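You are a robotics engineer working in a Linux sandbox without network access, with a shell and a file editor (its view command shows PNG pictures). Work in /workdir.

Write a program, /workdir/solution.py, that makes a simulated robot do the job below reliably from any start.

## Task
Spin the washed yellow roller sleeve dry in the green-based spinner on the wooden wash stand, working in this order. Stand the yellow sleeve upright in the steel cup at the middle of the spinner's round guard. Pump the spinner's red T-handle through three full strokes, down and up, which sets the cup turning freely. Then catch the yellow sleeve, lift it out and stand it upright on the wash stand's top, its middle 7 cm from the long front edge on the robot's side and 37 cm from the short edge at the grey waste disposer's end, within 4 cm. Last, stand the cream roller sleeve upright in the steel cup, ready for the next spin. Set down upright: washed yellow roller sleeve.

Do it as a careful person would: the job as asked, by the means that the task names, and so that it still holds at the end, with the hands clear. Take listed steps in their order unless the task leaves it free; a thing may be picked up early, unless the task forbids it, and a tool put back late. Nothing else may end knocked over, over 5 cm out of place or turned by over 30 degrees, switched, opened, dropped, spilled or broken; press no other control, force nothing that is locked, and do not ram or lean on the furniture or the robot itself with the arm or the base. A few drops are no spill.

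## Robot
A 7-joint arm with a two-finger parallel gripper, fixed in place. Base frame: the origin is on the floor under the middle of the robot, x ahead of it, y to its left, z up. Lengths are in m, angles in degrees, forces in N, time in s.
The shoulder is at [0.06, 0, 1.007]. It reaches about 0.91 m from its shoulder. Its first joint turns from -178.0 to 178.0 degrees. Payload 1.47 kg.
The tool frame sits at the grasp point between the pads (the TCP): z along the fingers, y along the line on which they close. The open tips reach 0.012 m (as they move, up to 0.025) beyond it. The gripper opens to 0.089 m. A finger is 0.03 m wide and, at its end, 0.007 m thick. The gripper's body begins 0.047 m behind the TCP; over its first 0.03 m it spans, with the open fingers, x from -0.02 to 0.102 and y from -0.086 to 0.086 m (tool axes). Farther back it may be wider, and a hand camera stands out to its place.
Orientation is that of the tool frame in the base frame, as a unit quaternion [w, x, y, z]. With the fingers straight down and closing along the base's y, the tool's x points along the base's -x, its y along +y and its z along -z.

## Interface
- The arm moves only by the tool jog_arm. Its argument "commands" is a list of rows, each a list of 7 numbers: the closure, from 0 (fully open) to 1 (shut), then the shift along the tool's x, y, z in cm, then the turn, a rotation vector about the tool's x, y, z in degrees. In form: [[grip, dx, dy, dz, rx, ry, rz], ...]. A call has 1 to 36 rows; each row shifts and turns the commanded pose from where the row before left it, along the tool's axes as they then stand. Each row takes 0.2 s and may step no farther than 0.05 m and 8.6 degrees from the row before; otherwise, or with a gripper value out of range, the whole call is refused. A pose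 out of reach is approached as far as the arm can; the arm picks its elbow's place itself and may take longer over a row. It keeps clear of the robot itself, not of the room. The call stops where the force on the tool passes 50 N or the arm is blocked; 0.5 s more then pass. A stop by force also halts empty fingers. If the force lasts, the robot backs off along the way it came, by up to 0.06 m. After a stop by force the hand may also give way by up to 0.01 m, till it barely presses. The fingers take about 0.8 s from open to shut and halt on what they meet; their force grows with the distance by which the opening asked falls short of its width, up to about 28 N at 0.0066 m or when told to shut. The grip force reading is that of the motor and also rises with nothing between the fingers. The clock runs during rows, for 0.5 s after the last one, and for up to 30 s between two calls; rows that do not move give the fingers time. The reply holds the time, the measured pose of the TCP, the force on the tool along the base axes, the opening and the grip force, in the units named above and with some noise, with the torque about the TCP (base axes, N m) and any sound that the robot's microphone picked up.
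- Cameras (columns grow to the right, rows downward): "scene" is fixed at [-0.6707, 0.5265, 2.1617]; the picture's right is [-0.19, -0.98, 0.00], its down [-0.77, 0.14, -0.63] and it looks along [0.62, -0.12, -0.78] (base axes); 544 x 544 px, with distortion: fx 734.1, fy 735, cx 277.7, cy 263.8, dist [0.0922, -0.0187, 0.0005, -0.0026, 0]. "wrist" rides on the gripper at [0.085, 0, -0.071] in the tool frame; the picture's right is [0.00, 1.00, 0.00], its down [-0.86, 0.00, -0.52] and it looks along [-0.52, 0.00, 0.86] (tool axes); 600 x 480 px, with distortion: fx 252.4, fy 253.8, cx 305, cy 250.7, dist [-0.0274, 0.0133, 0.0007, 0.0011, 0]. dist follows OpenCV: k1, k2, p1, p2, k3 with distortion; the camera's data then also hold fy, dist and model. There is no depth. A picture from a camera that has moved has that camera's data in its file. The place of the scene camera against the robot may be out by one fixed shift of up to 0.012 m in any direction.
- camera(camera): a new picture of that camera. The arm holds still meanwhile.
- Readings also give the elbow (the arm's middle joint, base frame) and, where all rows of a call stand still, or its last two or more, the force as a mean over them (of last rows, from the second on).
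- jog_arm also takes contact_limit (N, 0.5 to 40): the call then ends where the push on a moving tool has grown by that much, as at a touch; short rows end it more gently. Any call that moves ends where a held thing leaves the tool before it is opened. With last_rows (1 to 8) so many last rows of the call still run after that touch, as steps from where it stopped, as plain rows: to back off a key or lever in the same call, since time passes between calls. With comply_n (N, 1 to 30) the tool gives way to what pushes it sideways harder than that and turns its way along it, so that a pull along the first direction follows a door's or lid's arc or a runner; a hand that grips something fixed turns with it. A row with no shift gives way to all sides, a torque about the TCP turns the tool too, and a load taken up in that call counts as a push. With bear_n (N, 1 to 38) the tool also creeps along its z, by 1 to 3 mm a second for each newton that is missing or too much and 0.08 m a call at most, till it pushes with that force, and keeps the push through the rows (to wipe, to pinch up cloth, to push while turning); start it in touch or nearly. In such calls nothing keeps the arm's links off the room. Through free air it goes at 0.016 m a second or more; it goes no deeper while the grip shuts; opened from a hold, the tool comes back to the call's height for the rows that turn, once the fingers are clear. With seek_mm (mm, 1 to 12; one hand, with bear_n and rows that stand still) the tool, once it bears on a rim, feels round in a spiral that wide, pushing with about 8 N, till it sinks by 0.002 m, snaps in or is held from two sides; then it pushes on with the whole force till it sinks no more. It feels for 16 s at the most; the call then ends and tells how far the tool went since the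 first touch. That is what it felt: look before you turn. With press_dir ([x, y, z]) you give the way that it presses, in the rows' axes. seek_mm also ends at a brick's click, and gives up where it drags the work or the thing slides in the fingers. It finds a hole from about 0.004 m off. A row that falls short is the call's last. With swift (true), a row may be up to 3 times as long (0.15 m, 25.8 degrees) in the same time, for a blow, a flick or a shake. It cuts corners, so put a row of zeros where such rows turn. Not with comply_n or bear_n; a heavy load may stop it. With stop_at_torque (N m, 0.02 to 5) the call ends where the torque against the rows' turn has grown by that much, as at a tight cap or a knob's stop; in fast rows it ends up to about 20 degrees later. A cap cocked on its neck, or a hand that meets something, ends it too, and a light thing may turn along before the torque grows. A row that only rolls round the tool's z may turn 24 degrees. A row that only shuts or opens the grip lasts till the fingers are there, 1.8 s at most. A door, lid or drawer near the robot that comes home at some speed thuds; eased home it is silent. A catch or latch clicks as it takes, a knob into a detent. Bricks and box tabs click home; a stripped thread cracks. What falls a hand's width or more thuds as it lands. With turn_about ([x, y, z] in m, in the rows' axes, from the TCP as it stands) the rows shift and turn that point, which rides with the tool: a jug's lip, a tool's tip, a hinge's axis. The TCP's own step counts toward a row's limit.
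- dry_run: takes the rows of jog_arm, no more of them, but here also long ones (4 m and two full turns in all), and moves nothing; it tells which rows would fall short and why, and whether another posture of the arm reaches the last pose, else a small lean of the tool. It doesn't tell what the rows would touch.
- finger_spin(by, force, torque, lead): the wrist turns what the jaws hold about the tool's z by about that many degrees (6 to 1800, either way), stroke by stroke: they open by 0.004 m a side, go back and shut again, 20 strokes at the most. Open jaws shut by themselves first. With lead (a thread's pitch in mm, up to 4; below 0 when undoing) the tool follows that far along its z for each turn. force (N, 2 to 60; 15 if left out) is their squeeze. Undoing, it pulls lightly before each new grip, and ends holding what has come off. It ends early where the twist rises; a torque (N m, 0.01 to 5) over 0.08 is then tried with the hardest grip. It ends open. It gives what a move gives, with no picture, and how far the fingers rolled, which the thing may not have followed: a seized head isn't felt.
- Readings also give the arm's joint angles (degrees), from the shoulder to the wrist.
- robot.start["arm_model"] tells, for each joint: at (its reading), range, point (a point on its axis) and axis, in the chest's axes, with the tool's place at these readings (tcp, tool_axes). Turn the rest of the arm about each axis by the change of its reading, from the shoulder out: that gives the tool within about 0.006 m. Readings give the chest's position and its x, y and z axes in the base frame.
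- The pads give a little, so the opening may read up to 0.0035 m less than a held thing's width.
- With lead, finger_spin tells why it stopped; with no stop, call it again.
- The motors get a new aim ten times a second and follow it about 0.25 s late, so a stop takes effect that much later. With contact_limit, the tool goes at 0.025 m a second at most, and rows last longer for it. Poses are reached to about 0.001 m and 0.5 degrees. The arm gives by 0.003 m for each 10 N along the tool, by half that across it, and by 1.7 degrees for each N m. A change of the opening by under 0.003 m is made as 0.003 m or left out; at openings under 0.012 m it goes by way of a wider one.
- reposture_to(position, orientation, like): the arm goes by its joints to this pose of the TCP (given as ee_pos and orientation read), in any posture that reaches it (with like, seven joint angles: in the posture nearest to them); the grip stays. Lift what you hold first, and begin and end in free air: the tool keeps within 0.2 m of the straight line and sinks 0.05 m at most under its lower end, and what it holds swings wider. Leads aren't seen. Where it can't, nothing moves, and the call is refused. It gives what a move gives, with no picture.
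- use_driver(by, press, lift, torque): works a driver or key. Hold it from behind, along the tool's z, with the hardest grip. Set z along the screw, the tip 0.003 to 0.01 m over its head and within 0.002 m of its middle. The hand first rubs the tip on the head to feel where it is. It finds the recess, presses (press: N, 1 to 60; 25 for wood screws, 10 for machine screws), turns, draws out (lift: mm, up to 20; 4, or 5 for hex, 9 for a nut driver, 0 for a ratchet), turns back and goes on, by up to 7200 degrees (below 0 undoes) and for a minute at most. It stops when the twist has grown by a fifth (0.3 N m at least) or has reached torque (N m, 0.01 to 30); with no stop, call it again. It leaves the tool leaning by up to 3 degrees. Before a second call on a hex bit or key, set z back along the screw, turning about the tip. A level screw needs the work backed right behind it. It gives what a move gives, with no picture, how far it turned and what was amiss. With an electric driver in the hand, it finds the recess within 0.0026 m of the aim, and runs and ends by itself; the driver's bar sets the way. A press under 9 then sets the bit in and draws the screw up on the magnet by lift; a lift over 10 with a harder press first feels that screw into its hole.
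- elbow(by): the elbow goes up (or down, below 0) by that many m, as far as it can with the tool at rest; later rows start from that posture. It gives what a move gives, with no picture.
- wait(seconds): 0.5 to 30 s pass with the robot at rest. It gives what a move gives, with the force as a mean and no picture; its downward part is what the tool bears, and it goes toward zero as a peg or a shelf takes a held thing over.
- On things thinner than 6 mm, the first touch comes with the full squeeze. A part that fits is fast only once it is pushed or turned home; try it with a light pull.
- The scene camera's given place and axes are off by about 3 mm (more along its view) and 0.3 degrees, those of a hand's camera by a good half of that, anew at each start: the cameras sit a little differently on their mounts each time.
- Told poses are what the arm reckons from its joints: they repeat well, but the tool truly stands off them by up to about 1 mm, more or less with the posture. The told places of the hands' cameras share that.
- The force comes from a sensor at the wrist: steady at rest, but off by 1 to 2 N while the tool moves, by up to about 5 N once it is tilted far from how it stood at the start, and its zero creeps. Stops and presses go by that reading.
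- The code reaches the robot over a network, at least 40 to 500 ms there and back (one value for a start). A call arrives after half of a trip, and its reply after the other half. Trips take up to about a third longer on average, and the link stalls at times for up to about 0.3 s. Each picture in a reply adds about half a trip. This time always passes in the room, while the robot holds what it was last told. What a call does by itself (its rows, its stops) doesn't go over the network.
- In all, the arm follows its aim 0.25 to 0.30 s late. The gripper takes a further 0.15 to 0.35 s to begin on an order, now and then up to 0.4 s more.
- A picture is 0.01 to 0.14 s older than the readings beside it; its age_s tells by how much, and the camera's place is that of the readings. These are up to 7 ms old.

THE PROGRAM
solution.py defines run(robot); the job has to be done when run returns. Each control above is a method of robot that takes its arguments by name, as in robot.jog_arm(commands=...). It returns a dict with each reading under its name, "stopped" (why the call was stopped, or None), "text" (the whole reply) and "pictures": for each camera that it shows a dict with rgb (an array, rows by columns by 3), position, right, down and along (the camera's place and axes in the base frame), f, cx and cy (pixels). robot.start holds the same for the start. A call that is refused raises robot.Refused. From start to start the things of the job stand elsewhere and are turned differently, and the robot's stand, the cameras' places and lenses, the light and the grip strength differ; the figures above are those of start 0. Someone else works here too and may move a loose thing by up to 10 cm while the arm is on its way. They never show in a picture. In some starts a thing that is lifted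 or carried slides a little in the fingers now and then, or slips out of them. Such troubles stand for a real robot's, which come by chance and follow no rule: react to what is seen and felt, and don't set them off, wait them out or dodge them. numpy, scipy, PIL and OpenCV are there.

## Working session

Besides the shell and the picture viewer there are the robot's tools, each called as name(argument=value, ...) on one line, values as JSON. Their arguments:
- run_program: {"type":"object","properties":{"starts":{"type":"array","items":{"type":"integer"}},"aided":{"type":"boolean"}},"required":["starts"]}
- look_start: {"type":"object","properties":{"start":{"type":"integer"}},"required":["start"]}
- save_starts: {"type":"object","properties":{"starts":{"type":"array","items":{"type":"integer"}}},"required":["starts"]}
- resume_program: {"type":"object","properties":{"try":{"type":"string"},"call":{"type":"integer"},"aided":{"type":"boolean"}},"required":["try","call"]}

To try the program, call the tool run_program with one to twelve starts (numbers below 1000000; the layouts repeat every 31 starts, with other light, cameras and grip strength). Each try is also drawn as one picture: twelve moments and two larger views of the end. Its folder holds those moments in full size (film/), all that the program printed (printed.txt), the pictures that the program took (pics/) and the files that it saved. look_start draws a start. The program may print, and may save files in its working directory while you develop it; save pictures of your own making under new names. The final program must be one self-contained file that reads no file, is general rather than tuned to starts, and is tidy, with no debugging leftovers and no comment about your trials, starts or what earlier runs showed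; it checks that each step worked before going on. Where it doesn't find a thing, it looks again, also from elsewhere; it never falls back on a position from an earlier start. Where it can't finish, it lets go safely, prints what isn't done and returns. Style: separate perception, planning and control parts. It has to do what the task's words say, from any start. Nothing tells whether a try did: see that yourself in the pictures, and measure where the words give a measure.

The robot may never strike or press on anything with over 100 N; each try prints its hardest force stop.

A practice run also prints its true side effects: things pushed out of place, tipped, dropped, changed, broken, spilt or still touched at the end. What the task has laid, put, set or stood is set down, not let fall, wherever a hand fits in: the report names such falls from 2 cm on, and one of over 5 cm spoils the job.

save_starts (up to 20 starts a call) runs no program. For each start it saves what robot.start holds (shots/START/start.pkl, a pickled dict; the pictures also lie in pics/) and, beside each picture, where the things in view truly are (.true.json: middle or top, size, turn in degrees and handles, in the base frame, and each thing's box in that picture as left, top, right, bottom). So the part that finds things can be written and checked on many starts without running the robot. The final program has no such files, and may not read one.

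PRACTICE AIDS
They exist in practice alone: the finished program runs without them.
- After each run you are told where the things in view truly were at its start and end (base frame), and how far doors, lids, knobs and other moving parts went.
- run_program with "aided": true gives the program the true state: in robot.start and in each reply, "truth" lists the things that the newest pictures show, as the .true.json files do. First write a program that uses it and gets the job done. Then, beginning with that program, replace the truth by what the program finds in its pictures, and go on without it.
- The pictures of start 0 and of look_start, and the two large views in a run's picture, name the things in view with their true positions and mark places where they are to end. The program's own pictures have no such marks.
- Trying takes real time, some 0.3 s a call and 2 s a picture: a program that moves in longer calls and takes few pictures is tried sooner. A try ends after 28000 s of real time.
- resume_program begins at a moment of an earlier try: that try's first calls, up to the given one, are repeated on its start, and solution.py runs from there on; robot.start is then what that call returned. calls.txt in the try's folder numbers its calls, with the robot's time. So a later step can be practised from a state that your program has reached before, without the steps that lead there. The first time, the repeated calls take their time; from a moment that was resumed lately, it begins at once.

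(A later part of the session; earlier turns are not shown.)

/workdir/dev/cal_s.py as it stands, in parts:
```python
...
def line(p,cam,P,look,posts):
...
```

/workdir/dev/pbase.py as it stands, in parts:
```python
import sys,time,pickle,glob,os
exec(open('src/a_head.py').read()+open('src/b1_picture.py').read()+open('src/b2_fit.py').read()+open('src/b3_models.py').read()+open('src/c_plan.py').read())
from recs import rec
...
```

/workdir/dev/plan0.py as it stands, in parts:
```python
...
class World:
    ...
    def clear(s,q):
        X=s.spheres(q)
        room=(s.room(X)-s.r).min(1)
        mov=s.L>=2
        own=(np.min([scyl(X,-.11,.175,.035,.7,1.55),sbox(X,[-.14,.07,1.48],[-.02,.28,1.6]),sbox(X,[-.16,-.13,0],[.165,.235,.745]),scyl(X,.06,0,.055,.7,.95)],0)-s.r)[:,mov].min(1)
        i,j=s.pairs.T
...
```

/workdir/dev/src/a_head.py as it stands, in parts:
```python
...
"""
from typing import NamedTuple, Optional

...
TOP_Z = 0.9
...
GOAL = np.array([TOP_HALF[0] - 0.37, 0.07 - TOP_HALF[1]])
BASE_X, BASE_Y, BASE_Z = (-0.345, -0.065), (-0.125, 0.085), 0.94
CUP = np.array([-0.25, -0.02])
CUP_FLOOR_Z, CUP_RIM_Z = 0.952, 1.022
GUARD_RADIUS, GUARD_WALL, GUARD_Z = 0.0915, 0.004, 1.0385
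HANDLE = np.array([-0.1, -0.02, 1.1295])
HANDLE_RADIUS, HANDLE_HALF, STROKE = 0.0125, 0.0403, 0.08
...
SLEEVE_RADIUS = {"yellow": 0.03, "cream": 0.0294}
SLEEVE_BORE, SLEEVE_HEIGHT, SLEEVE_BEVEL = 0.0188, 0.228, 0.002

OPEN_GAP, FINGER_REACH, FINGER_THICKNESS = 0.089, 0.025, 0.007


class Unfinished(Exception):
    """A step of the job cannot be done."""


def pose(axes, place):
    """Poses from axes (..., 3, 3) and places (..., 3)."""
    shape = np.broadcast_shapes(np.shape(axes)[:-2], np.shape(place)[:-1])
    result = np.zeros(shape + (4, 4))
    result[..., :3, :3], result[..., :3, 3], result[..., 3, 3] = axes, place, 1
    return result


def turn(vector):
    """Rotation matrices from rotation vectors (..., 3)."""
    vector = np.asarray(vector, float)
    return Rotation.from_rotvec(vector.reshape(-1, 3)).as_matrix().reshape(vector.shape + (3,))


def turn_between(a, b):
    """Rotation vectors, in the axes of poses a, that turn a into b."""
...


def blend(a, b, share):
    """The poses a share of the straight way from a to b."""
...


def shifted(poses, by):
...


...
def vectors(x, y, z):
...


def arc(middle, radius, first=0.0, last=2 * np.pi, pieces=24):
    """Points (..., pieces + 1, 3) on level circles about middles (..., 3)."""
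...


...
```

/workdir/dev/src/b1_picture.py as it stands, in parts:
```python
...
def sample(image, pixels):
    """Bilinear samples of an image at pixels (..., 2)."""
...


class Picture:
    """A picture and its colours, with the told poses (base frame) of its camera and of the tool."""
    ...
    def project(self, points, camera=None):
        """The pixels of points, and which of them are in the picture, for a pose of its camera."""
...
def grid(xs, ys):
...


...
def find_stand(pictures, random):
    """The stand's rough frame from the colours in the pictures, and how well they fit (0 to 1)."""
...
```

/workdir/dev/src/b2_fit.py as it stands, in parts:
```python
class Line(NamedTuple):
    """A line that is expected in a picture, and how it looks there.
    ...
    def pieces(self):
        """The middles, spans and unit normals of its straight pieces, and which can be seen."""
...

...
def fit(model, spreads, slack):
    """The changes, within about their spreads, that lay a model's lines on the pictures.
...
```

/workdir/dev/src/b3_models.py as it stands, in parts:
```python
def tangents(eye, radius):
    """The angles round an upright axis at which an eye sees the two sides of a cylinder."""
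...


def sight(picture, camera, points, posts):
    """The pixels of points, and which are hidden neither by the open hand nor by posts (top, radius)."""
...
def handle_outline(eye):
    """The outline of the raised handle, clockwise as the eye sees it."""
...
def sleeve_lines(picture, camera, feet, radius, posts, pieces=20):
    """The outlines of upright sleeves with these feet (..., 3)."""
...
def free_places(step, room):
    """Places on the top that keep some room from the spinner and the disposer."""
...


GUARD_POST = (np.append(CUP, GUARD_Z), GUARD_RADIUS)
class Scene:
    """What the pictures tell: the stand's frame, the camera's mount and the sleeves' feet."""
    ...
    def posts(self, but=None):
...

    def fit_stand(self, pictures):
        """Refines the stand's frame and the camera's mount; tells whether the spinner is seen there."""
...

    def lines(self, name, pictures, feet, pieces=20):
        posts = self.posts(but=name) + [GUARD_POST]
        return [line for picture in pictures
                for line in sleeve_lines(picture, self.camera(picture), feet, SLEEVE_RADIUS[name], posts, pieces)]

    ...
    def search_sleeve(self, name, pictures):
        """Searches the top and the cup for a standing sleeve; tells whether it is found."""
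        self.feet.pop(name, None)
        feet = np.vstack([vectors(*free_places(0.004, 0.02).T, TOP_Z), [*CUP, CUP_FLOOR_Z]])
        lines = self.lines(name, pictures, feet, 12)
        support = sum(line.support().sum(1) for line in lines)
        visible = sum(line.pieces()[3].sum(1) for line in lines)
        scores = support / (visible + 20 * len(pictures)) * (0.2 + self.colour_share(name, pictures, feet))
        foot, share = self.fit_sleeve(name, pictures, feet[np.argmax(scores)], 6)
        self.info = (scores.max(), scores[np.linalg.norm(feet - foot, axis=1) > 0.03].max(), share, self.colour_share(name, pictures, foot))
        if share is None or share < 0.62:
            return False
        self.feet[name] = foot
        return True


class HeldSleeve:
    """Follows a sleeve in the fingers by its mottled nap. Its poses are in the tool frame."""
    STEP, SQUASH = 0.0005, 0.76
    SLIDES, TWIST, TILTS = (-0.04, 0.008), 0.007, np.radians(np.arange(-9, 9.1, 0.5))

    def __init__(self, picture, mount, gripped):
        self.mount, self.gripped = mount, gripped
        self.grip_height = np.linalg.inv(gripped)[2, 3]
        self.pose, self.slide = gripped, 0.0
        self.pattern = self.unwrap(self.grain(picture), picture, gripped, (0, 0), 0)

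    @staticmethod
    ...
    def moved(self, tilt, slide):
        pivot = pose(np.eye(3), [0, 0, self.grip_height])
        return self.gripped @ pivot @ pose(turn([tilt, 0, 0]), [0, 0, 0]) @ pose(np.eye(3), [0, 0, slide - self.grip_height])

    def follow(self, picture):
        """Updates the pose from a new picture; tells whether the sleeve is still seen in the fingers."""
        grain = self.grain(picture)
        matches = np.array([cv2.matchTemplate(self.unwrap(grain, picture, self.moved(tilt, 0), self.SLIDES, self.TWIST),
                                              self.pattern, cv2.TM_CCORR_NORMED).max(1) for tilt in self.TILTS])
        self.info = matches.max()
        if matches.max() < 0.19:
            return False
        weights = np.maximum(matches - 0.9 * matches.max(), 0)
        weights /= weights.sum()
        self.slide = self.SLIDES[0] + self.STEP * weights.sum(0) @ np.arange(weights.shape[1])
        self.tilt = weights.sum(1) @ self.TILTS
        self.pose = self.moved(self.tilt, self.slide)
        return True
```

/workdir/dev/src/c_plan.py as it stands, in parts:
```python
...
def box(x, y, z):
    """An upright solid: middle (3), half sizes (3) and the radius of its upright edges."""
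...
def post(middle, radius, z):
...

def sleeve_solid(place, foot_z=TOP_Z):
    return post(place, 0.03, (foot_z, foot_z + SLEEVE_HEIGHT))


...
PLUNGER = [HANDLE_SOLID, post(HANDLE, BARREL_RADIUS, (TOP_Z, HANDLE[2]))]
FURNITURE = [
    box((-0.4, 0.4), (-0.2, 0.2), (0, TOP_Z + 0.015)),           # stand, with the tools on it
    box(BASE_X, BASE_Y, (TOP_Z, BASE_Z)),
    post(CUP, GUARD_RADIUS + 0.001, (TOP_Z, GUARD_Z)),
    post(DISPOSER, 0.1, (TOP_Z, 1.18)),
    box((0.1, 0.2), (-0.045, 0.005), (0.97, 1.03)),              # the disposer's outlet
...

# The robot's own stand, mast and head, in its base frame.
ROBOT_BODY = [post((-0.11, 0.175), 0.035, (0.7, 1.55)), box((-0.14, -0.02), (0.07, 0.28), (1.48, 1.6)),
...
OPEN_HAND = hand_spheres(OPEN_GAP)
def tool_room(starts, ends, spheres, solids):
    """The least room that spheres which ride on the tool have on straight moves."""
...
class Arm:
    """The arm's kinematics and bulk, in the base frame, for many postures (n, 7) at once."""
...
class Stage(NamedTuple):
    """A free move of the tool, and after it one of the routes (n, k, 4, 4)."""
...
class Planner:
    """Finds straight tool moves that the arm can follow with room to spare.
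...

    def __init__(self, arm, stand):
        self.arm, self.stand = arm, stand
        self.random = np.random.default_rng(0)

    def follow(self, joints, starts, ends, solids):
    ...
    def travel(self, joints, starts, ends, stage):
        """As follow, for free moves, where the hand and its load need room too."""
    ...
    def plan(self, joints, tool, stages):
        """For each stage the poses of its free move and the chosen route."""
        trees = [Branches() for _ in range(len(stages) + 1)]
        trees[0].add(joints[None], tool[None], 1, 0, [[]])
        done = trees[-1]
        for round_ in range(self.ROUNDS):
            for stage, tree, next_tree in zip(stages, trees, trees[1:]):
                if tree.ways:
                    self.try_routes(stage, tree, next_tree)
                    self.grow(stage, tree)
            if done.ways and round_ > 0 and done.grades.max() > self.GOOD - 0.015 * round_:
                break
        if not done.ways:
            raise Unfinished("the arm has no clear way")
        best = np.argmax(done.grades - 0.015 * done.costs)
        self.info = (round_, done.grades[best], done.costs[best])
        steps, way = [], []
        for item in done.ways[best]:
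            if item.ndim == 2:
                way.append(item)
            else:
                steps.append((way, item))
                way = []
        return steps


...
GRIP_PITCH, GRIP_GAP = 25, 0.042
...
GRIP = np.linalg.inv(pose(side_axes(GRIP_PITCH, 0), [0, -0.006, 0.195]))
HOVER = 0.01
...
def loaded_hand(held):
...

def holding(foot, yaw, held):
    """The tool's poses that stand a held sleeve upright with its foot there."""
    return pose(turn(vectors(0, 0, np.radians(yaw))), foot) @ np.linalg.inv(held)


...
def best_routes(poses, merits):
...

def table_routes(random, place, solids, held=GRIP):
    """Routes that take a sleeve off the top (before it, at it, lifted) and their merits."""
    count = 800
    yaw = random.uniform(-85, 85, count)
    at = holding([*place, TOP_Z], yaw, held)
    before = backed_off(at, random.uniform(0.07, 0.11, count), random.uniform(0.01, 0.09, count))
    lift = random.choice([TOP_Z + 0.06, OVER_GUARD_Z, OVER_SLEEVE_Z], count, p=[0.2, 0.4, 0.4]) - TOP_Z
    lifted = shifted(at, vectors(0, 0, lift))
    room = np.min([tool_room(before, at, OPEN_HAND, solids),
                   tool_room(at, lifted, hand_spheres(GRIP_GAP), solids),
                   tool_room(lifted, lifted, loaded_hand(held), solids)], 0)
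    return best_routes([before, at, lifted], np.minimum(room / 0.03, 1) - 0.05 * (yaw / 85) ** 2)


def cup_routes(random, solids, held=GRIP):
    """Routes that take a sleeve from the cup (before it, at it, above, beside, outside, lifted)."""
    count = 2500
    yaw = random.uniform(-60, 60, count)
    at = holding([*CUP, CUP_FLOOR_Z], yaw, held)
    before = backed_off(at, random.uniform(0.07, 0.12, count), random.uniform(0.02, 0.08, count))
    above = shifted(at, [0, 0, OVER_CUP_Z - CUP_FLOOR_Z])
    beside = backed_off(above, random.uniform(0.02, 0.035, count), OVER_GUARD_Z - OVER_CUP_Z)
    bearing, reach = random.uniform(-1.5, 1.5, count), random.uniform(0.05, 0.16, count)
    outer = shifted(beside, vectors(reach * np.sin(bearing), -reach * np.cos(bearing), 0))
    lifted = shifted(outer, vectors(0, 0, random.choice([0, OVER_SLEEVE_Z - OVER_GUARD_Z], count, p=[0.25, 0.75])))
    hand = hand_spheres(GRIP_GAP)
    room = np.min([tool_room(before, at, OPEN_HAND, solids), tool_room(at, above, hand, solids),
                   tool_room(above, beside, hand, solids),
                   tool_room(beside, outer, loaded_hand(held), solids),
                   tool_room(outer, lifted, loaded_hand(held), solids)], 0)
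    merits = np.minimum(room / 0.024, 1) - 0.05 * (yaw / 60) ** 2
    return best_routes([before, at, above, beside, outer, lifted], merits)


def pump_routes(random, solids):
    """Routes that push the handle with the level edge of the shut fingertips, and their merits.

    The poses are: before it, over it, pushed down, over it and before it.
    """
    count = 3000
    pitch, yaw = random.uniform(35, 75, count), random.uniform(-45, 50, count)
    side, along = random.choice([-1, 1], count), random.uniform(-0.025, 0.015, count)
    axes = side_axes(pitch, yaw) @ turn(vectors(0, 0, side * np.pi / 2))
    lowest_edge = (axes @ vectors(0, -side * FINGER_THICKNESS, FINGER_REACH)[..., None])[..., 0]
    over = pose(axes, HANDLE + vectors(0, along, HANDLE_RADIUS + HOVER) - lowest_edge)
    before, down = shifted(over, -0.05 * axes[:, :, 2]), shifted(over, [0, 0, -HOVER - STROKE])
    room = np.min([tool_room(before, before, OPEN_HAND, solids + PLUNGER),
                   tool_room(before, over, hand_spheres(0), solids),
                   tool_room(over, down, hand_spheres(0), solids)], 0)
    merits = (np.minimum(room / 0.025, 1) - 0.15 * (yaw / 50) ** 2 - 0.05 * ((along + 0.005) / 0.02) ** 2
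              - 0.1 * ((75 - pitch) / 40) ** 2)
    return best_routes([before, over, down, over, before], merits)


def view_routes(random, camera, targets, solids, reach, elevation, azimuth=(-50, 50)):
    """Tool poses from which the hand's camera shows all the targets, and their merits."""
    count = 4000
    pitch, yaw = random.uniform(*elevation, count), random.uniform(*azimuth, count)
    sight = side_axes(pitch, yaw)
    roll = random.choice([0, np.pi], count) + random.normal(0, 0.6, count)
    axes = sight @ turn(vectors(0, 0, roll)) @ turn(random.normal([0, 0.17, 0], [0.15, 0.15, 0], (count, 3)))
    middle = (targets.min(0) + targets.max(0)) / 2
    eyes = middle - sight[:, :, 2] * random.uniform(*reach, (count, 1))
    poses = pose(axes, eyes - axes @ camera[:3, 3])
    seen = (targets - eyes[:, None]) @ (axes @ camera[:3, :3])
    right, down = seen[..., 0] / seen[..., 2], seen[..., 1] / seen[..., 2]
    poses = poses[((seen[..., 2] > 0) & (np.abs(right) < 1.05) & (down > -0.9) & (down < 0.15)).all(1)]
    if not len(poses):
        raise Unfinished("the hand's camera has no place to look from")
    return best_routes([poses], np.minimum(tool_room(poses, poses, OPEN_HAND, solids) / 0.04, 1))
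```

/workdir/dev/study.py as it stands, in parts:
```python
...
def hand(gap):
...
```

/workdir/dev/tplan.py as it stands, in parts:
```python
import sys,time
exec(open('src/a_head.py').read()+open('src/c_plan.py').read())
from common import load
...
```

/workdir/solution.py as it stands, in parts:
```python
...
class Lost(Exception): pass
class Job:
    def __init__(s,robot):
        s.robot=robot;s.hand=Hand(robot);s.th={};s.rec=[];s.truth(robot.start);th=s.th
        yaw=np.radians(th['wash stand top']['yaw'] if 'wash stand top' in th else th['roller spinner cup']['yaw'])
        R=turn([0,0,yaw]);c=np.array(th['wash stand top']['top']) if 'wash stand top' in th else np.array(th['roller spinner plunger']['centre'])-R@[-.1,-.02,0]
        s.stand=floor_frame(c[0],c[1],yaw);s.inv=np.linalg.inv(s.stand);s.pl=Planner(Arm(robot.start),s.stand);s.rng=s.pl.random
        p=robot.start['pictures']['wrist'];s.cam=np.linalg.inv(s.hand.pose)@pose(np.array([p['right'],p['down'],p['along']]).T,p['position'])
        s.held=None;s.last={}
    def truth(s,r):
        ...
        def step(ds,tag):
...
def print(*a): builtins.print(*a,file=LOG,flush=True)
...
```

```bash
cd /workdir/dev; cat > src/d_control.py <<'E'
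# ======================================================================================
# Control
# ======================================================================================

class Hand:
    """Moves the tool and the fingers, and keeps the latest readings. Poses are in the base frame."""

    def __init__(self, robot):
        self.robot, self.readings = robot, robot.start
        self.closure = 0.0
        self.up = self.pose[2, :3]

    @property
    def pose(self):
        w, x, y, z = self.readings["orientation"]
        return pose(Rotation.from_quat([x, y, z, w]).as_matrix(), self.readings["ee_pos"])

    @property
    def joints(self):
        return np.radians(self.readings["joint angles"])

    @property
    def gap(self):
        return self.readings["finger_gap"]

    @property
    def squeeze(self):
        return self.readings["finger_force"]

    def jog(self, steps, **options):
        """Runs steps (shift in m and turn in radians, along the tool's axes); tells why it stopped."""
        rows = [[self.closure, *(100 * step[:3]).tolist(), *np.degrees(step[3:]).tolist()] for step in steps]
        for first in range(0, len(rows), 36):
            self.readings = self.robot.jog_arm(commands=rows[first:first + 36], **options)
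            if self.readings["stopped"]:
                break
        return self.readings["stopped"]

    def move(self, goal, pace=1.0):
        """Goes straight to a pose through free air, starting and ending softly; tells why it stopped."""
        start = self.pose
        twist = turn_between(start, goal)
        size = max(np.linalg.norm(goal[:3, 3] - start[:3, 3]) / 0.04, np.linalg.norm(twist) / 0.14) / pace
        count = int(np.ceil(size)) + 2 if size > 0.3 else 1
        speeds = np.minimum(np.minimum(np.arange(count), np.arange(count)[::-1]) * 0.5 + 0.3, 1)
        speeds = speeds if speeds.sum() >= size else np.insert(speeds, count // 2, 1)
        poses = blend(start, goal, np.append(0, np.cumsum(speeds)) / speeds.sum())
        shifts = np.einsum("nji,nj->ni", poses[:-1, :3, :3], np.diff(poses[:, :3, 3], axis=0))
        turns = twist * (speeds / speeds.sum())[:, None]
        stopped = self.jog(np.vstack([np.hstack([shifts, turns]), np.zeros(6)]))
        self.up = self.pose[2, :3]
        return stopped

    def climb(self, heights, **options):
        """Steps the commanded pose straight up or down, however a load bends the arm meanwhile."""
        return self.jog(np.outer(heights, np.append(self.up, np.zeros(3))), **options)

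    def set_gap(self, gap):
        """Drives the fingers to an opening and waits till they are there or at rest."""
        self.closure = float(np.clip(1 - gap / OPEN_GAP, 0, 1))
        for _ in range(4):
            earlier = self.gap
            self.jog(np.zeros((4, 6)))
            if abs(self.gap - gap) < 0.002 or abs(self.gap - earlier) < 0.0005:
                break

    def look(self, camera="wrist"):
        return Picture(self.robot.camera(camera=camera)["pictures"][camera], self.pose)


def steps(length, size):
    """Equal steps, of a size at most, that add up to a length."""
    count = int(np.ceil(abs(length) / size))
    return [length / max(count, 1)] * count


E
cat > src/e_job.py <<'E'
# ======================================================================================
# The job
# ======================================================================================

IN_CUP = np.append(CUP, CUP_FLOOR_Z)
AT_GOAL = np.append(GOAL, TOP_Z)


def in_cup(foot):
    return foot[2] > BASE_Z


class Job:
    """Carries out the steps, looking before and after each one."""
    ATTEMPTS, PROBES, TOUCH = 7, 70, 2.0

    def __init__(self, robot):
        self.hand, self.arm = Hand(robot), Arm(robot.start)
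        self.random = np.random.default_rng(0)
        self.scene_picture, first = (Picture(robot.start["pictures"][camera], self.hand.pose)
                                     for camera in ("scene", "wrist"))
        self.scene, self.views = Scene(first), [first]
        self.held = None
        self.strokes = 0

    # ---- Moving ----------------------------------------------------------------------

    @property
    def tool(self):
        return np.linalg.inv(self.scene.stand) @ self.hand.pose

    @property
    def planner(self):
        return Planner(self.arm, self.scene.stand, self.random)

    def plan(self, *stages):
        return self.planner.plan(self.hand.joints, self.tool, stages)

    def sleeve_solids(self, but=None):
        return [sleeve_solid(foot) for name, foot in self.scene.feet.items() if name != but]

    def go(self, *goals, pace=1.0):
        for goal in goals:
            stopped = self.hand.move(self.scene.stand @ goal, pace)
            if stopped or np.linalg.norm((self.tool - goal)[:3, 3]) > 0.01:
                raise Setback(f"the arm was held up: {stopped or 'it fell short'}")

    # ---- Looking ---------------------------------------------------------------------

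    def face(self, bearing):
        """Rolls the hand where it is, so that its camera looks as nearly as it can along a bearing."""
        rolls = np.radians(np.arange(-260, 261, 10))
        routes = self.tool @ pose(turn(vectors(0, 0, np.outer(rolls, [0, 0.5, 1]))), np.zeros(3))
        stage = Stage(routes, None, FURNITURE + [UNSEEN])
        joints, grades = np.tile(self.hand.joints, (len(rolls), 1)), 0.6
        for leg in range(2):
            joints, got = self.planner.travel(joints, routes[:, leg], routes[:, leg + 1], stage)
            grades = np.minimum(grades, got)
        facing = -routes[:, 2, :2, 0] @ [np.cos(bearing), np.sin(bearing)]
        self.go(*routes[np.argmax(2 * grades + 0.3 * facing - 0.02 * abs(rolls)), 1:])

    def view(self, targets, reach, elevation, azimuth=(-50, 50)):
        """Takes a picture that shows the targets, keeping above the work area while a sleeve is missing."""
        solids = FURNITURE + PLUNGER + self.sleeve_solids()
        stages = []
        if len(self.scene.feet) < len(SLEEVE_RADIUS):
            if tool_room(self.tool[None], self.tool[None], OPEN_HAND, [UNSEEN])[0] < 0.015:
                stages.append(Stage(*rising_routes(self.random, self.tool), solids))
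            solids = solids + [UNSEEN]
        stages.append(Stage(*view_routes(self.random, self.scene.mount, targets, solids, reach, elevation, azimuth),
                            solids))
        for way, route in self.plan(*stages):
            self.go(*way, *route)
        return self.hand.look()

    def find_spinner(self):
        """Finds the stand by its colours and then by its edges, looking round till both agree."""
        scene = self.scene
        scene.stand, quality = find_stand([self.scene_picture] + self.views, self.random)
        for offset in np.radians([0, 110, -110, 0, 0]):
            if len(self.views) > 1 and quality > 0.7:
                self.views.append(self.view(WORK_AREA, (0.45, 0.6), (35, 65)))
            else:
                x, y = (CUP + HANDLE[:2]) / 2 - self.tool[:2, 3]
                self.face(np.arctan2(y, x) + offset)
                self.views.append(self.hand.look())
            scene.stand, quality = find_stand([self.scene_picture] + self.views, self.random)
            if scene.fit_stand(self.views[1:]):
                return
        raise Unfinished("the spinner was not found")

    def look_over(self):
        """Finds both sleeves afresh, from one side after another if need be."""
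        for azimuth in ((-50, 50), (10, 55), (-55, -10), (-20, 20)):
            picture = self.view(WORK_AREA, (0.35, 0.6), (35, 65), azimuth)
            self.scene.feet.clear()
            missing = [name for name in SLEEVE_RADIUS if not self.scene.search_sleeve(name, picture)]
            if not missing:
                return picture
        raise Unfinished(f"the {missing[0]} sleeve is not seen standing on the wash stand")

    def measure_spinner(self):
        """Refines the cup's place and the camera's mount from two near views."""
        for azimuth in ((-45, -5), (5, 45)):
            self.views.append(self.view(SPINNER, (0.27, 0.38), (45, 70), azimuth))
        if not self.scene.fit_stand(self.views[1:]):
            raise Unfinished("the spinner is not where it was seen")

    def sight_sleeve(self, name, tolerance):
        """Checks from close by that a sleeve is still in its place, and refines that place."""
        foot, share = self.scene.fit_sleeve(name, self.hand.look(), self.scene.feet[name])
        if share is None or share < 0.55 or np.linalg.norm(foot - self.scene.feet[name]) > tolerance:
            del self.scene.feet[name]
            raise Setback(f"the {name} sleeve is not where it was seen")
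        self.scene.feet[name] = foot
        return foot

    # ---- Handling a sleeve -----------------------------------------------------------

    def plan_transfer(self, name, target):
        """The way to a sleeve, the route that takes it up, the way on and the route that sets it down."""
        foot, solids = self.scene.feet[name], FURNITURE + PLUNGER + self.sleeve_solids(but=name)
        routes, merits = sleeve_routes(self.random, target, solids, leeway=0.022)
        fetch, deliver = self.plan(Stage(*sleeve_routes(self.random, foot, solids), solids + [sleeve_solid(foot)]),
                                   Stage(routes[:, ::-1], merits, solids, GRIP))
        return (*fetch, *deliver)

    def grip(self, name, before, at):
        """Closes in on a sleeve and grips it; returns the pose in which it stands."""
        axes = (at @ GRIP)[:3, :3]
        standing = pose(axes, self.sight_sleeve(name, 0.012))
        try:
            self.go(standing @ np.linalg.inv(GRIP), pace=0.5)
            standing = pose(axes, self.sight_sleeve(name, 0.008))
            self.go(standing @ np.linalg.inv(GRIP), pace=0.5)
            self.hand.set_gap(GRIP_GAP)
            if self.hand.gap > GRIP_GAP + 0.006 or self.hand.squeeze < 1:
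                raise Setback(f"the fingers missed the {name} sleeve")
        except Setback:
            self.release(before)
            raise
        self.held = HeldSleeve(self.hand.look(), self.scene.mount, np.linalg.inv(self.tool) @ standing)
        return standing

    def release(self, *away):
        self.hand.set_gap(OPEN_GAP)
        self.held = None
        self.go(*away, pace=0.5)

    @property
    def foot(self):
        return (self.tool @ self.held.pose)[:3, 3]

    def check_hold(self):
        """Looks how the sleeve sits in the fingers."""
        if self.held.follow(self.hand.look()) < 0.3 and self.hand.squeeze < 1:
            raise Lost("the sleeve slipped out of the fingers")

    def bring(self, sleeve):
        """Moves the held sleeve to a pose, allowing for how it has slid in the fingers."""
        for _ in range(4):
            stopped = self.hand.move(self.scene.stand @ sleeve @ np.linalg.inv(self.held.pose), 0.6)
            self.check_hold()
            if not stopped and np.linalg.norm(self.foot - sleeve[:3, 3]) < 0.005:
                return
        raise Setback(f"the sleeve could not be carried on: {stopped or 'the arm fell short'}")

    def lower(self, level):
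        """Lowers the held sleeve till it is felt to stand; tells whether that is at the level."""
        for _ in range(3):
            drop = self.foot[2] - level
            fast = max(drop - 0.006, 0)
            stopped = self.hand.climb(steps(-fast, 0.005) + steps(fast - drop - 0.008, 0.002), contact_limit=self.TOUCH)
            if not stopped or self.foot[2] < level + 0.006:
                return True
            self.check_hold()
        return self.foot[2] < level + 0.012

    def feel_for_cup(self, seated):
        """Dips the sleeve's foot at the cup's middle, and round that, till it passes the rim."""
        offsets = grid(np.arange(-6, 7), np.arange(-8, 9)) @ np.array([[1, 0], [0.5, 0.866]]) * 0.003
        offsets = offsets[np.argsort(np.linalg.norm(offsets * [1.7, 1], axis=1))]
        hold, count = self.held.pose, 0
        for _ in range(self.PROBES):
            aim = seated @ pose(np.eye(3), [*offsets[count], CUP_RIM_Z + 0.007 - CUP_FLOOR_Z])
            for _ in range(3):
                if np.linalg.norm((self.tool @ hold - aim)[:3, 3]) > 0.0005:
                    self.hand.move(self.scene.stand @ aim @ np.linalg.inv(hold), 0.3)
            if not self.hand.climb(steps(-0.016, 0.002), contact_limit=self.TOUCH):
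                return
            self.hand.climb([CUP_RIM_Z + 0.007 - self.foot[2], 0])
            self.check_hold()
            count += 1
            if np.linalg.norm((self.held.pose - hold)[:3, 3]) > 0.003:
                hold, count = self.held.pose, 0
        raise Setback("the sleeve did not go into the cup")

    def set_down(self, standing):
        """Stands the held sleeve, from above, in the cup or on the top."""
        level = standing[2, 3]
        if in_cup(standing[:3, 3]) and self.foot[2] > CUP_RIM_Z:
            self.feel_for_cup(standing)
        elif not in_cup(standing[:3, 3]) and self.foot[2] > level + 0.03:
            self.bring(shifted(standing, [0, 0, 0.02]))
        if not self.lower(level):
            raise Setback("the sleeve met something on its way down")

    def transfer(self, name, way_there, taking, way_on, setting):
        """Carries a sleeve as planned. If that goes wrong, the sleeve goes back the way it came."""
        self.go(*way_there, taking[0])
        standing = self.grip(name, *taking[:2])
        offset = (standing - taking[1] @ GRIP)[:3, 3]
        path = [shifted(standing, [0, 0, 0.03]), *shifted(taking[2:] @ GRIP, offset),
                *(via @ GRIP for via in way_on), *setting[:-2] @ GRIP]
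        passed = []
        try:
            for sleeve in path:
                if not passed or not np.allclose(sleeve, passed[-1]):
                    self.bring(sleeve)
                    passed.append(sleeve)
                if len(passed) == 1 and self.held.slide < -0.01:
                    raise Setback("the sleeve slid too far to be carried")
            self.set_down(setting[-2] @ GRIP)
        except Lost:
            del self.scene.feet[name]
            self.release(*([] if passed else [taking[0]]))
            raise
        except Setback:
            self.put_back(passed[:0:-1], standing, taking[0])
            raise
        self.scene.feet[name] = (setting[-2] @ GRIP)[:3, 3]
        self.release(setting[-1])

    def put_back(self, path, standing, away):
        try:
            for sleeve in path:
                self.bring(sleeve)
            self.set_down(standing)
        except Setback as trouble:
            raise Unfinished(f"a sleeve could not be put back, as {trouble}") from trouble
        self.release(away)

    def clear_the_way(self, name, target):
        """Stands the other sleeve aside, as far as it can from this one's way."""
        other, = set(SLEEVE_RADIUS) - {name}
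        places = vectors(np.arange(-0.36, 0.1, 0.05), -0.165, TOP_Z)
        ends = np.array([self.scene.feet[name], target, AT_GOAL])
        room = np.linalg.norm((places[:, None] - ends)[..., :2], axis=2).min(1)
        for place in places[np.argsort(-room)[:4]]:
            if np.linalg.norm(place - self.scene.feet[other]) > 0.04:
                with suppress(NoWay):
                    return self.transfer(other, *self.plan_transfer(other, place))
        raise NoWay("the arm has no clear way")

    def put(self, name, target):
        """Sees to it that a sleeve stands at a target."""
        blocked = False
        for attempt in range(self.ATTEMPTS + 1):
            foot = self.scene.feet[name]
            if in_cup(foot) == in_cup(target) and np.linalg.norm(foot - target) < 0.03:
                return
            if attempt == self.ATTEMPTS:
                break
            try:
                if blocked and not any(in_cup(foot) for other, foot in self.scene.feet.items() if other != name):
                    blocked = False
                    self.clear_the_way(name, target)
                else:
                    self.transfer(name, *self.plan_transfer(name, target))
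            except Setback as trouble:
                blocked = isinstance(trouble, NoWay)
                print(f"Trying again: {trouble}.")
            self.look_over()
        raise Unfinished(f"the {name} sleeve did not get to its place")

    # ---- Pumping ---------------------------------------------------------------------

    def stroke(self, top, sag):
        """One stroke from just over the handle; returns by how much the arm gave way at the bottom."""
        sunk = STROKE + sag
        stopped = self.hand.climb(steps(-HOVER - 0.002, 0.006) + steps(0.022 - sunk, 0.02) + [-0.01, -0.006, -0.004, 0])
        for _ in range(8):
            depth = top - self.tool[2, 3]
            if stopped or depth > STROKE + 0.0005:
                break
            more = max(STROKE + 0.002 - depth, 0.004)
            stopped = self.hand.climb(steps(-more, 0.006) + [0])
            sunk += more
            if top - self.tool[2, 3] < depth + 0.3 * more:
                break
        depth = top - self.tool[2, 3]
        self.hand.climb(steps((depth if stopped else sunk) + HOVER, 0.025) + [0])
        if depth < STROKE - 0.004:
            raise Setback("the handle did not go all the way down")
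        if not any(self.scene.handle_is_up(self.hand.look()) for _ in range(3)):
            raise Setback("the handle is not seen back at the top")
        self.strokes += 1
        return sunk - depth

    def pump(self):
        """Pushes the handle down with the shut fingertips, and lets its spring follow them up."""
        for _ in range(self.ATTEMPTS):
            try:
                solids = FURNITURE + self.sleeve_solids()
                (way, (before, over, *_)), = self.plan(Stage(*pump_routes(self.random, solids), solids + PLUNGER))
                self.go(*way, before)
                self.hand.set_gap(0)
                try:
                    sag = 0
                    while self.strokes < 3:
                        self.go(over, pace=0.5)
                        sag = self.stroke(over[2, 3] - HOVER, sag)
                finally:
                    self.go(before, pace=0.5)
                    self.hand.set_gap(OPEN_GAP)
            except Setback as trouble:
                print(f"Trying again: {trouble}.")
            self.look_over()
            if self.strokes == 3:
                return
        raise Unfinished(f"only {self.strokes} full strokes were made")

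    # ---- The whole -------------------------------------------------------------------

    def survey(self):
        self.find_spinner()
        self.views.append(self.look_over())
        self.measure_spinner()
        self.look_over()

    def let_go(self):
        """Lowers a sleeve that is still held till it rests, and opens the hand."""
        if self.held is not None:
            self.lower(TOP_Z)
        self.hand.set_gap(OPEN_GAP)


def run(robot):
    job = Job(robot)
    tasks = [("finding the spinner and the sleeves", job.survey),
             ("standing the yellow sleeve in the cup", lambda: job.put("yellow", IN_CUP)),
             ("pumping three strokes", job.pump),
             ("standing the yellow sleeve on the wash stand", lambda: job.put("yellow", AT_GOAL)),
             ("standing the cream sleeve in the cup", lambda: job.put("cream", IN_CUP)),
             ("checking that the yellow sleeve is still in its place", lambda: job.put("yellow", AT_GOAL))]
    for number, (_, task) in enumerate(tasks):
        try:
            task()
        except (Unfinished, robot.Refused) as trouble:
            job.let_go()
            print(f"Stopped, as {trouble}. Not done: {'; '.join(words for words, _ in tasks[number:])}.")
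            return
    print("Done: the yellow sleeve is spun and stands on the wash stand, the cream one stands in the cup.")
E
python - <<'E'
s=open('src/a_head.py').read()
s=s.replace('''from typing import''','''from contextlib import suppress
from typing import''')
s=s.replace('''    """A step of the job cannot be done."""
''','''    """A step of the job cannot be done."""


class Setback(Unfinished):
    """An attempt has failed, but another one may work."""


class NoWay(Setback):
    """No clear way for the arm was found."""


class Lost(Setback):
    """The sleeve is no longer in the fingers."""
''')
open('src/a_head.py','w').write(s)

s=open('src/c_plan.py').read()
s=s.replace('''def sleeve_solid(place, foot_z=TOP_Z):
    return post(place, 0.03, (foot_z, foot_z + SLEEVE_HEIGHT))
''','''def sleeve_solid(foot):
    return post(foot, 0.03, (foot[2], foot[2] + SLEEVE_HEIGHT))
''')
s=s.replace('''# The robot's own stand,''','''# The room that sleeves may take up as long as their places are not known.
UNSEEN = box((-0.42, 0.2), (-0.22, 0.1), (TOP_Z, 1.14))

# The robot's own stand,''')
s=s.replace('''    def __init__(self, arm, stand):
        self.arm, self.stand = arm, stand
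        self.random = np.random.default_rng(0)
''','''    def __init__(self, arm, stand, random):
        self.arm, self.stand, self.random = arm, stand, random
''')
s=s.replace('raise Unfinished("the arm has no clear way")','raise NoWay("the arm has no clear way")').replace('raise Unfinished("the hand\'s camera','raise NoWay("the hand\'s camera')
s=s.replace('''def table_routes(random, place, solids, held=GRIP):
    """Routes that take a sleeve off the top (before it, at it, lifted) and their merits."""
    count = 800
    yaw = random.uniform(-85, 85, count)
    at = holding([*place, TOP_Z], yaw, held)
''','''def table_routes(random, foot, solids, leeway):
    """Routes that take a sleeve off the top (before it, at it, lifted) and their merits.

    With leeway, the sleeve may stand that far from the foot where this gives more room.
    """
    count = 800
    yaw, astray = random.uniform(-85, 85, count), leeway * random.choice([0, 0, 0.5, 1], count)
    bearing = random.uniform(0, 2 * np.pi, count)
    at = holding(foot + vectors(astray * np.cos(bearing), astray * np.sin(bearing), 0), yaw)
''')
s=s.replace("np.minimum(room / 0.03, 1) - 0.05 * (yaw / 85) ** 2)","np.minimum(room / 0.03, 1) - 0.05 * (yaw / 85) ** 2 - 8 * astray)")
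s=s.replace("loaded_hand(held), solids)","loaded_hand(GRIP), solids)").replace("def cup_routes(random, solids, held=GRIP):","def cup_routes(random, solids):").replace("at = holding([*CUP, CUP_FLOOR_Z], yaw, held)","at = holding([*CUP, CUP_FLOOR_Z], yaw)")
s=s.replace('''def holding(foot, yaw, held):''','''def holding(foot, yaw):''').replace("foot) @ np.linalg.inv(held)","foot) @ np.linalg.inv(GRIP)")
s=s.replace('''def pump_routes(''','''def sleeve_routes(random, foot, solids, leeway=0.0):
    return cup_routes(random, solids) if in_cup(foot) else table_routes(random, foot, solids, leeway)


def pump_routes(''')
s=s.replace('''def view_routes(random, camera, targets, solids, reach, elevation, azimuth=(-50, 50)):''','''def rising_routes(random, tool):
    """Poses close to the tool's that are clear of wherever a sleeve may stand, and their merits."""
    shifts = random.uniform([-0.04, -0.12, 0.02], [0.04, 0, 0.2], (400, 3))
    poses = shifted(tool, shifts)
    room = tool_room(poses, poses, OPEN_HAND, FURNITURE + [UNSEEN])
    return best_routes([poses], np.minimum(room / 0.025, 1) - np.linalg.norm(shifts * [3, 1, 0.5], axis=1))


WORK_AREA = np.array([(x, -0.17, z) for x in (-0.38, 0.1) for z in (TOP_Z, 1.13)]
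                     + [(-0.34, 0.07, GUARD_Z), (-0.1, 0.03, 1.14), (*CUP, CUP_FLOOR_Z + SLEEVE_HEIGHT)])
SPINNER = np.array([(x, y, z) for x in (-0.345, -0.09) for y in (-0.11, 0.07) for z in (BASE_Z, 1.1)] + [HANDLE])


def view_routes(random, camera, targets, solids, reach, elevation, azimuth):''')
open('src/c_plan.py','w').write(s)

s=open('src/e_job.py').read()
a=s.index("IN_CUP = ");b=s.index("class Job:")
s=s[:a]+s[b:];open('src/e_job.py','w').write(s)
s=open('src/a_head.py').read()
s=s.replace("\nOPEN_GAP, FINGER","IN_CUP, AT_GOAL = np.append(CUP, CUP_FLOOR_Z), np.append(GOAL, TOP_Z)\n\nOPEN_GAP, FINGER")
s=s.replace("def pose(axes, place):","def in_cup(foot):\n    return foot[2] > BASE_Z\n\n\ndef pose(axes, place):")
open('src/a_head.py','w').write(s)

s=open('src/b3_models.py').read()
a=s.index("    def lines(self");b=s.index("class HeldSleeve")
s=s[:a]+'''    def handle_is_up(self, picture):
        camera = self.camera(picture)

        def model(rise):
            outline = handle_outline(camera[:3, 3] - [0, 0, *rise]) + [0, 0, *rise]
            return [Line(picture, *picture.project(outline, camera), "red")]

        rise, ((visible, found),) = fit(model, np.array([0.004]), 14)
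        self.info = (rise, visible, found)
        return rise[0] > -0.004 and found > max(0.4 * visible, 5)

    def lines(self, name, picture, feet, pieces=20):
        return sleeve_lines(picture, self.camera(picture), feet, SLEEVE_RADIUS[name],
                            self.posts(but=name) + [GUARD_POST], pieces)

    def colour_share(self, name, picture, feet):
        """How much of what is seen of sleeves at these feet has the named sleeve's colour.

        From high up the top is judged, because the sides lose their colour at a glancing view.
        """
        camera, radius = self.camera(picture), SLEEVE_RADIUS[name]
        rise = camera[:3, 3] - feet - [0, 0, SLEEVE_HEIGHT]
        top = arc(feet + [0, 0, SLEEVE_HEIGHT], (radius + SLEEVE_BORE) / 2, pieces=12)
        side = arc(feet, radius, *tangents(rise, 0), 2)[..., 1:2, :] + vectors(0, 0, np.linspace(0.1, 0.2, 13))
        steep = rise[..., 2] > 0.5 * np.linalg.norm(rise, axis=-1)
        pixels, visible = sight(picture, camera, np.where(steep[..., None, None], top, side),
                                self.posts(but=name) + [GUARD_POST])
        yellow = ((sample(picture.colours["yellow"], pixels) * visible).sum(-1) + 0.25) / (visible.sum(-1) + 0.5)
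        return yellow if name == "yellow" else 1 - yellow

    def fit_sleeve(self, name, picture, foot, slack=12):
        """A refined foot, and how much of the sleeve's outline and colour is found there (0 to 1)."""
        changes, counts = fit(lambda shift: self.lines(name, picture, foot + [*shift, 0]), np.full(2, 0.008), slack)
        foot = foot + [*changes, 0]
        visible, found = counts.sum(0)
        return foot, found / max(visible, 20) * min(2 * self.colour_share(name, picture, foot), 1)

    def search_sleeve(self, name, picture):
        """Searches the top and the cup for a standing sleeve; tells whether it is found."""
        feet = np.vstack([vectors(*free_places(0.004, 0.02).T, TOP_Z), shifted_cups()])
        lines = self.lines(name, picture, feet, 12)
        support = sum(line.support().sum(1) for line in lines)
        visible = sum(line.pieces()[3].sum(1) for line in lines)
        scores = support / (visible + 20) * (0.2 + self.colour_share(name, picture, feet))
        foot, share = self.fit_sleeve(name, picture, feet[np.argmax(scores)], 6)
        self.info = (scores.max(), scores[np.linalg.norm(feet - foot, axis=1) > 0.03].max(), share)
        if share > 0.62:
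            self.feet[name] = foot
        return share > 0.62


'''.replace("shifted_cups()","IN_CUP + vectors(*grid(*[(-0.002, 0, 0.002)] * 2).T, 0)").replace("feet = np.vstack([vectors(*free_places(0.004, 0.02).T, TOP_Z), ","feet = np.vstack([vectors(*free_places(0.004, 0.02).T, TOP_Z),\n                          ")+s[b:]
s=s.replace('''        """Updates the pose from a new picture; tells whether the sleeve is still seen in the fingers."""''','''        """Updates the pose from a new picture; returns how well the nap matches there (0 to 1)."""''')
a=s.index("        self.info = matches.max()")
s=s[:a]+'''        if matches.max() > 0.22:
            weights = np.maximum(matches - 0.9 * matches.max(), 0)
            weights /= weights.sum()
            self.slide = self.SLIDES[0] + self.STEP * weights.sum(0) @ np.arange(weights.shape[1])
            self.pose = self.moved(weights.sum(1) @ self.TILTS, self.slide)
        return matches.max()


'''
s=s.replace("(-0.04, 0.008), 0.007","(-0.04, 0.014), 0.007")
s=s.replace('''        pivot = pose(np.eye(3), [0, 0, self.grip_height])
        return self.gripped @ pivot @ pose(turn([tilt, 0, 0]), [0, 0, 0]) @ pose(np.eye(3), [0, 0, slide - self.grip_height])
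''','''        """The sleeve's pose after it has tilted about the pads and slid up between them."""
        return (self.gripped @ pose(turn([tilt, 0, 0]), [0, 0, self.grip_height])
                @ pose(np.eye(3), [0, 0, slide - self.grip_height]))
''')
open('src/b3_models.py','w').write(s)
s=open('src/e_job.py').read()
s=s.replace("if share is None or share < 0.55","if share < 0.55");open('src/e_job.py','w').write(s)
E
cat > build.sh <<'E'
#!/bin/sh
# build.sh [dev]: concatenates the parts; with "dev" the logging wrapper is appended
cd /workdir/dev
cat src/a_head.py src/b1_picture.py src/b2_fit.py src/b3_models.py src/c_plan.py src/d_control.py src/e_job.py > full.py
if [ "$1" = dev ]; then cat full.py devlog.py $2 > ../solution.py; else grep -v 'self\.info = ' full.py > ../solution.py; fi
E
chmod +x build.sh; tail -c 200 src/b1_picture.py | cat -A | tail -4; tail -c 100 src/c_plan.py | cat -A | tail -3; cat tplan.py
```

```text
    frame = floor_frame(*best[0]) @ floor_frame(*-HANDLE[:2], 0)$
    return frame, scores.max() / sum(weight for _, _, weight, _ in LANDMARKS)$
$
$
    return best_routes([poses], np.minimum(tool_room(poses, poses, OPEN_HAND, solids) / 0.04, 1))$
$
$
import sys,time
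exec(open('src/a_head.py').read()+open('src/c_plan.py').read())
from common import load
from kin import rot_of
np.set_printoptions(precision=3,suppress=True,linewidth=170)
for s in map(int,sys.argv[1:]):
    d,th,R,c=load(s);stand=pose(R,c);inv=np.linalg.inv(stand)
    ye,cr=[carry(inv,np.array(th[n]['centre']))[:2] for n in ('washed roller sleeve','roller sleeve')]
    arm=Arm(d);P=Planner(arm,stand);q=np.radians(d['joint angles']);T=inv@pose(rot_of(d['orientation']),d['ee_pos'])
    print('start',s,'shoulder',carry(inv,arm.points[0]),'yellow',ye,'cream',cr)
    fix=FURNITURE+PLUNGER;Y,C,K,G=sleeve_solid(ye),sleeve_solid(cr),sleeve_solid(CUP,CUP_FLOOR_Z),sleeve_solid(GOAL)
    rng=P.random
    def rev(r): return r[0][:,::-1],r[1]
    for name,mk in (('in',lambda:[Stage(*table_routes(rng,ye,fix+[C]),fix+[C,Y]),Stage(*rev(cup_routes(rng,fix+[C])),fix+[C],GRIP)]),
                    ('pump',lambda:[Stage(*pump_routes(rng,FURNITURE+[C,K]),fix+[C,K])]),
                    ('out',lambda:[Stage(*cup_routes(rng,fix+[C]),fix+[C,K]),Stage(*rev(table_routes(rng,GOAL,fix+[C])),fix+[C],GRIP)]),
                    ('cream',lambda:[Stage(*table_routes(rng,cr,fix+[G]),fix+[C,G]),Stage(*rev(cup_routes(rng,fix+[G])),fix+[G],GRIP)])):
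        t=time.time();st=mk();t1=time.time()
        try: steps=P.plan(q,T,st)
        except Unfinished: print('  ',name,'FAIL');continue
        t2=time.time()
        qq=q[None];g=1
        for (way,route),S in zip(steps,st):
          for x in way+list(route):
            qq,gg=P.follow(qq,T[None],x[None],S.solids);T=x;g=min(g,gg[0])
        q=qq[0]
        print('   %-5s t %.1f %4.1f vias %-6s rounds %2d grade %.2f cost %4.1f arm %.2f'%(name,t1-t,t2-t1,[len(w) for w,_ in steps],*P.info,g),np.array([S.merits.max() for S in st]),np.degrees(q).round())
```

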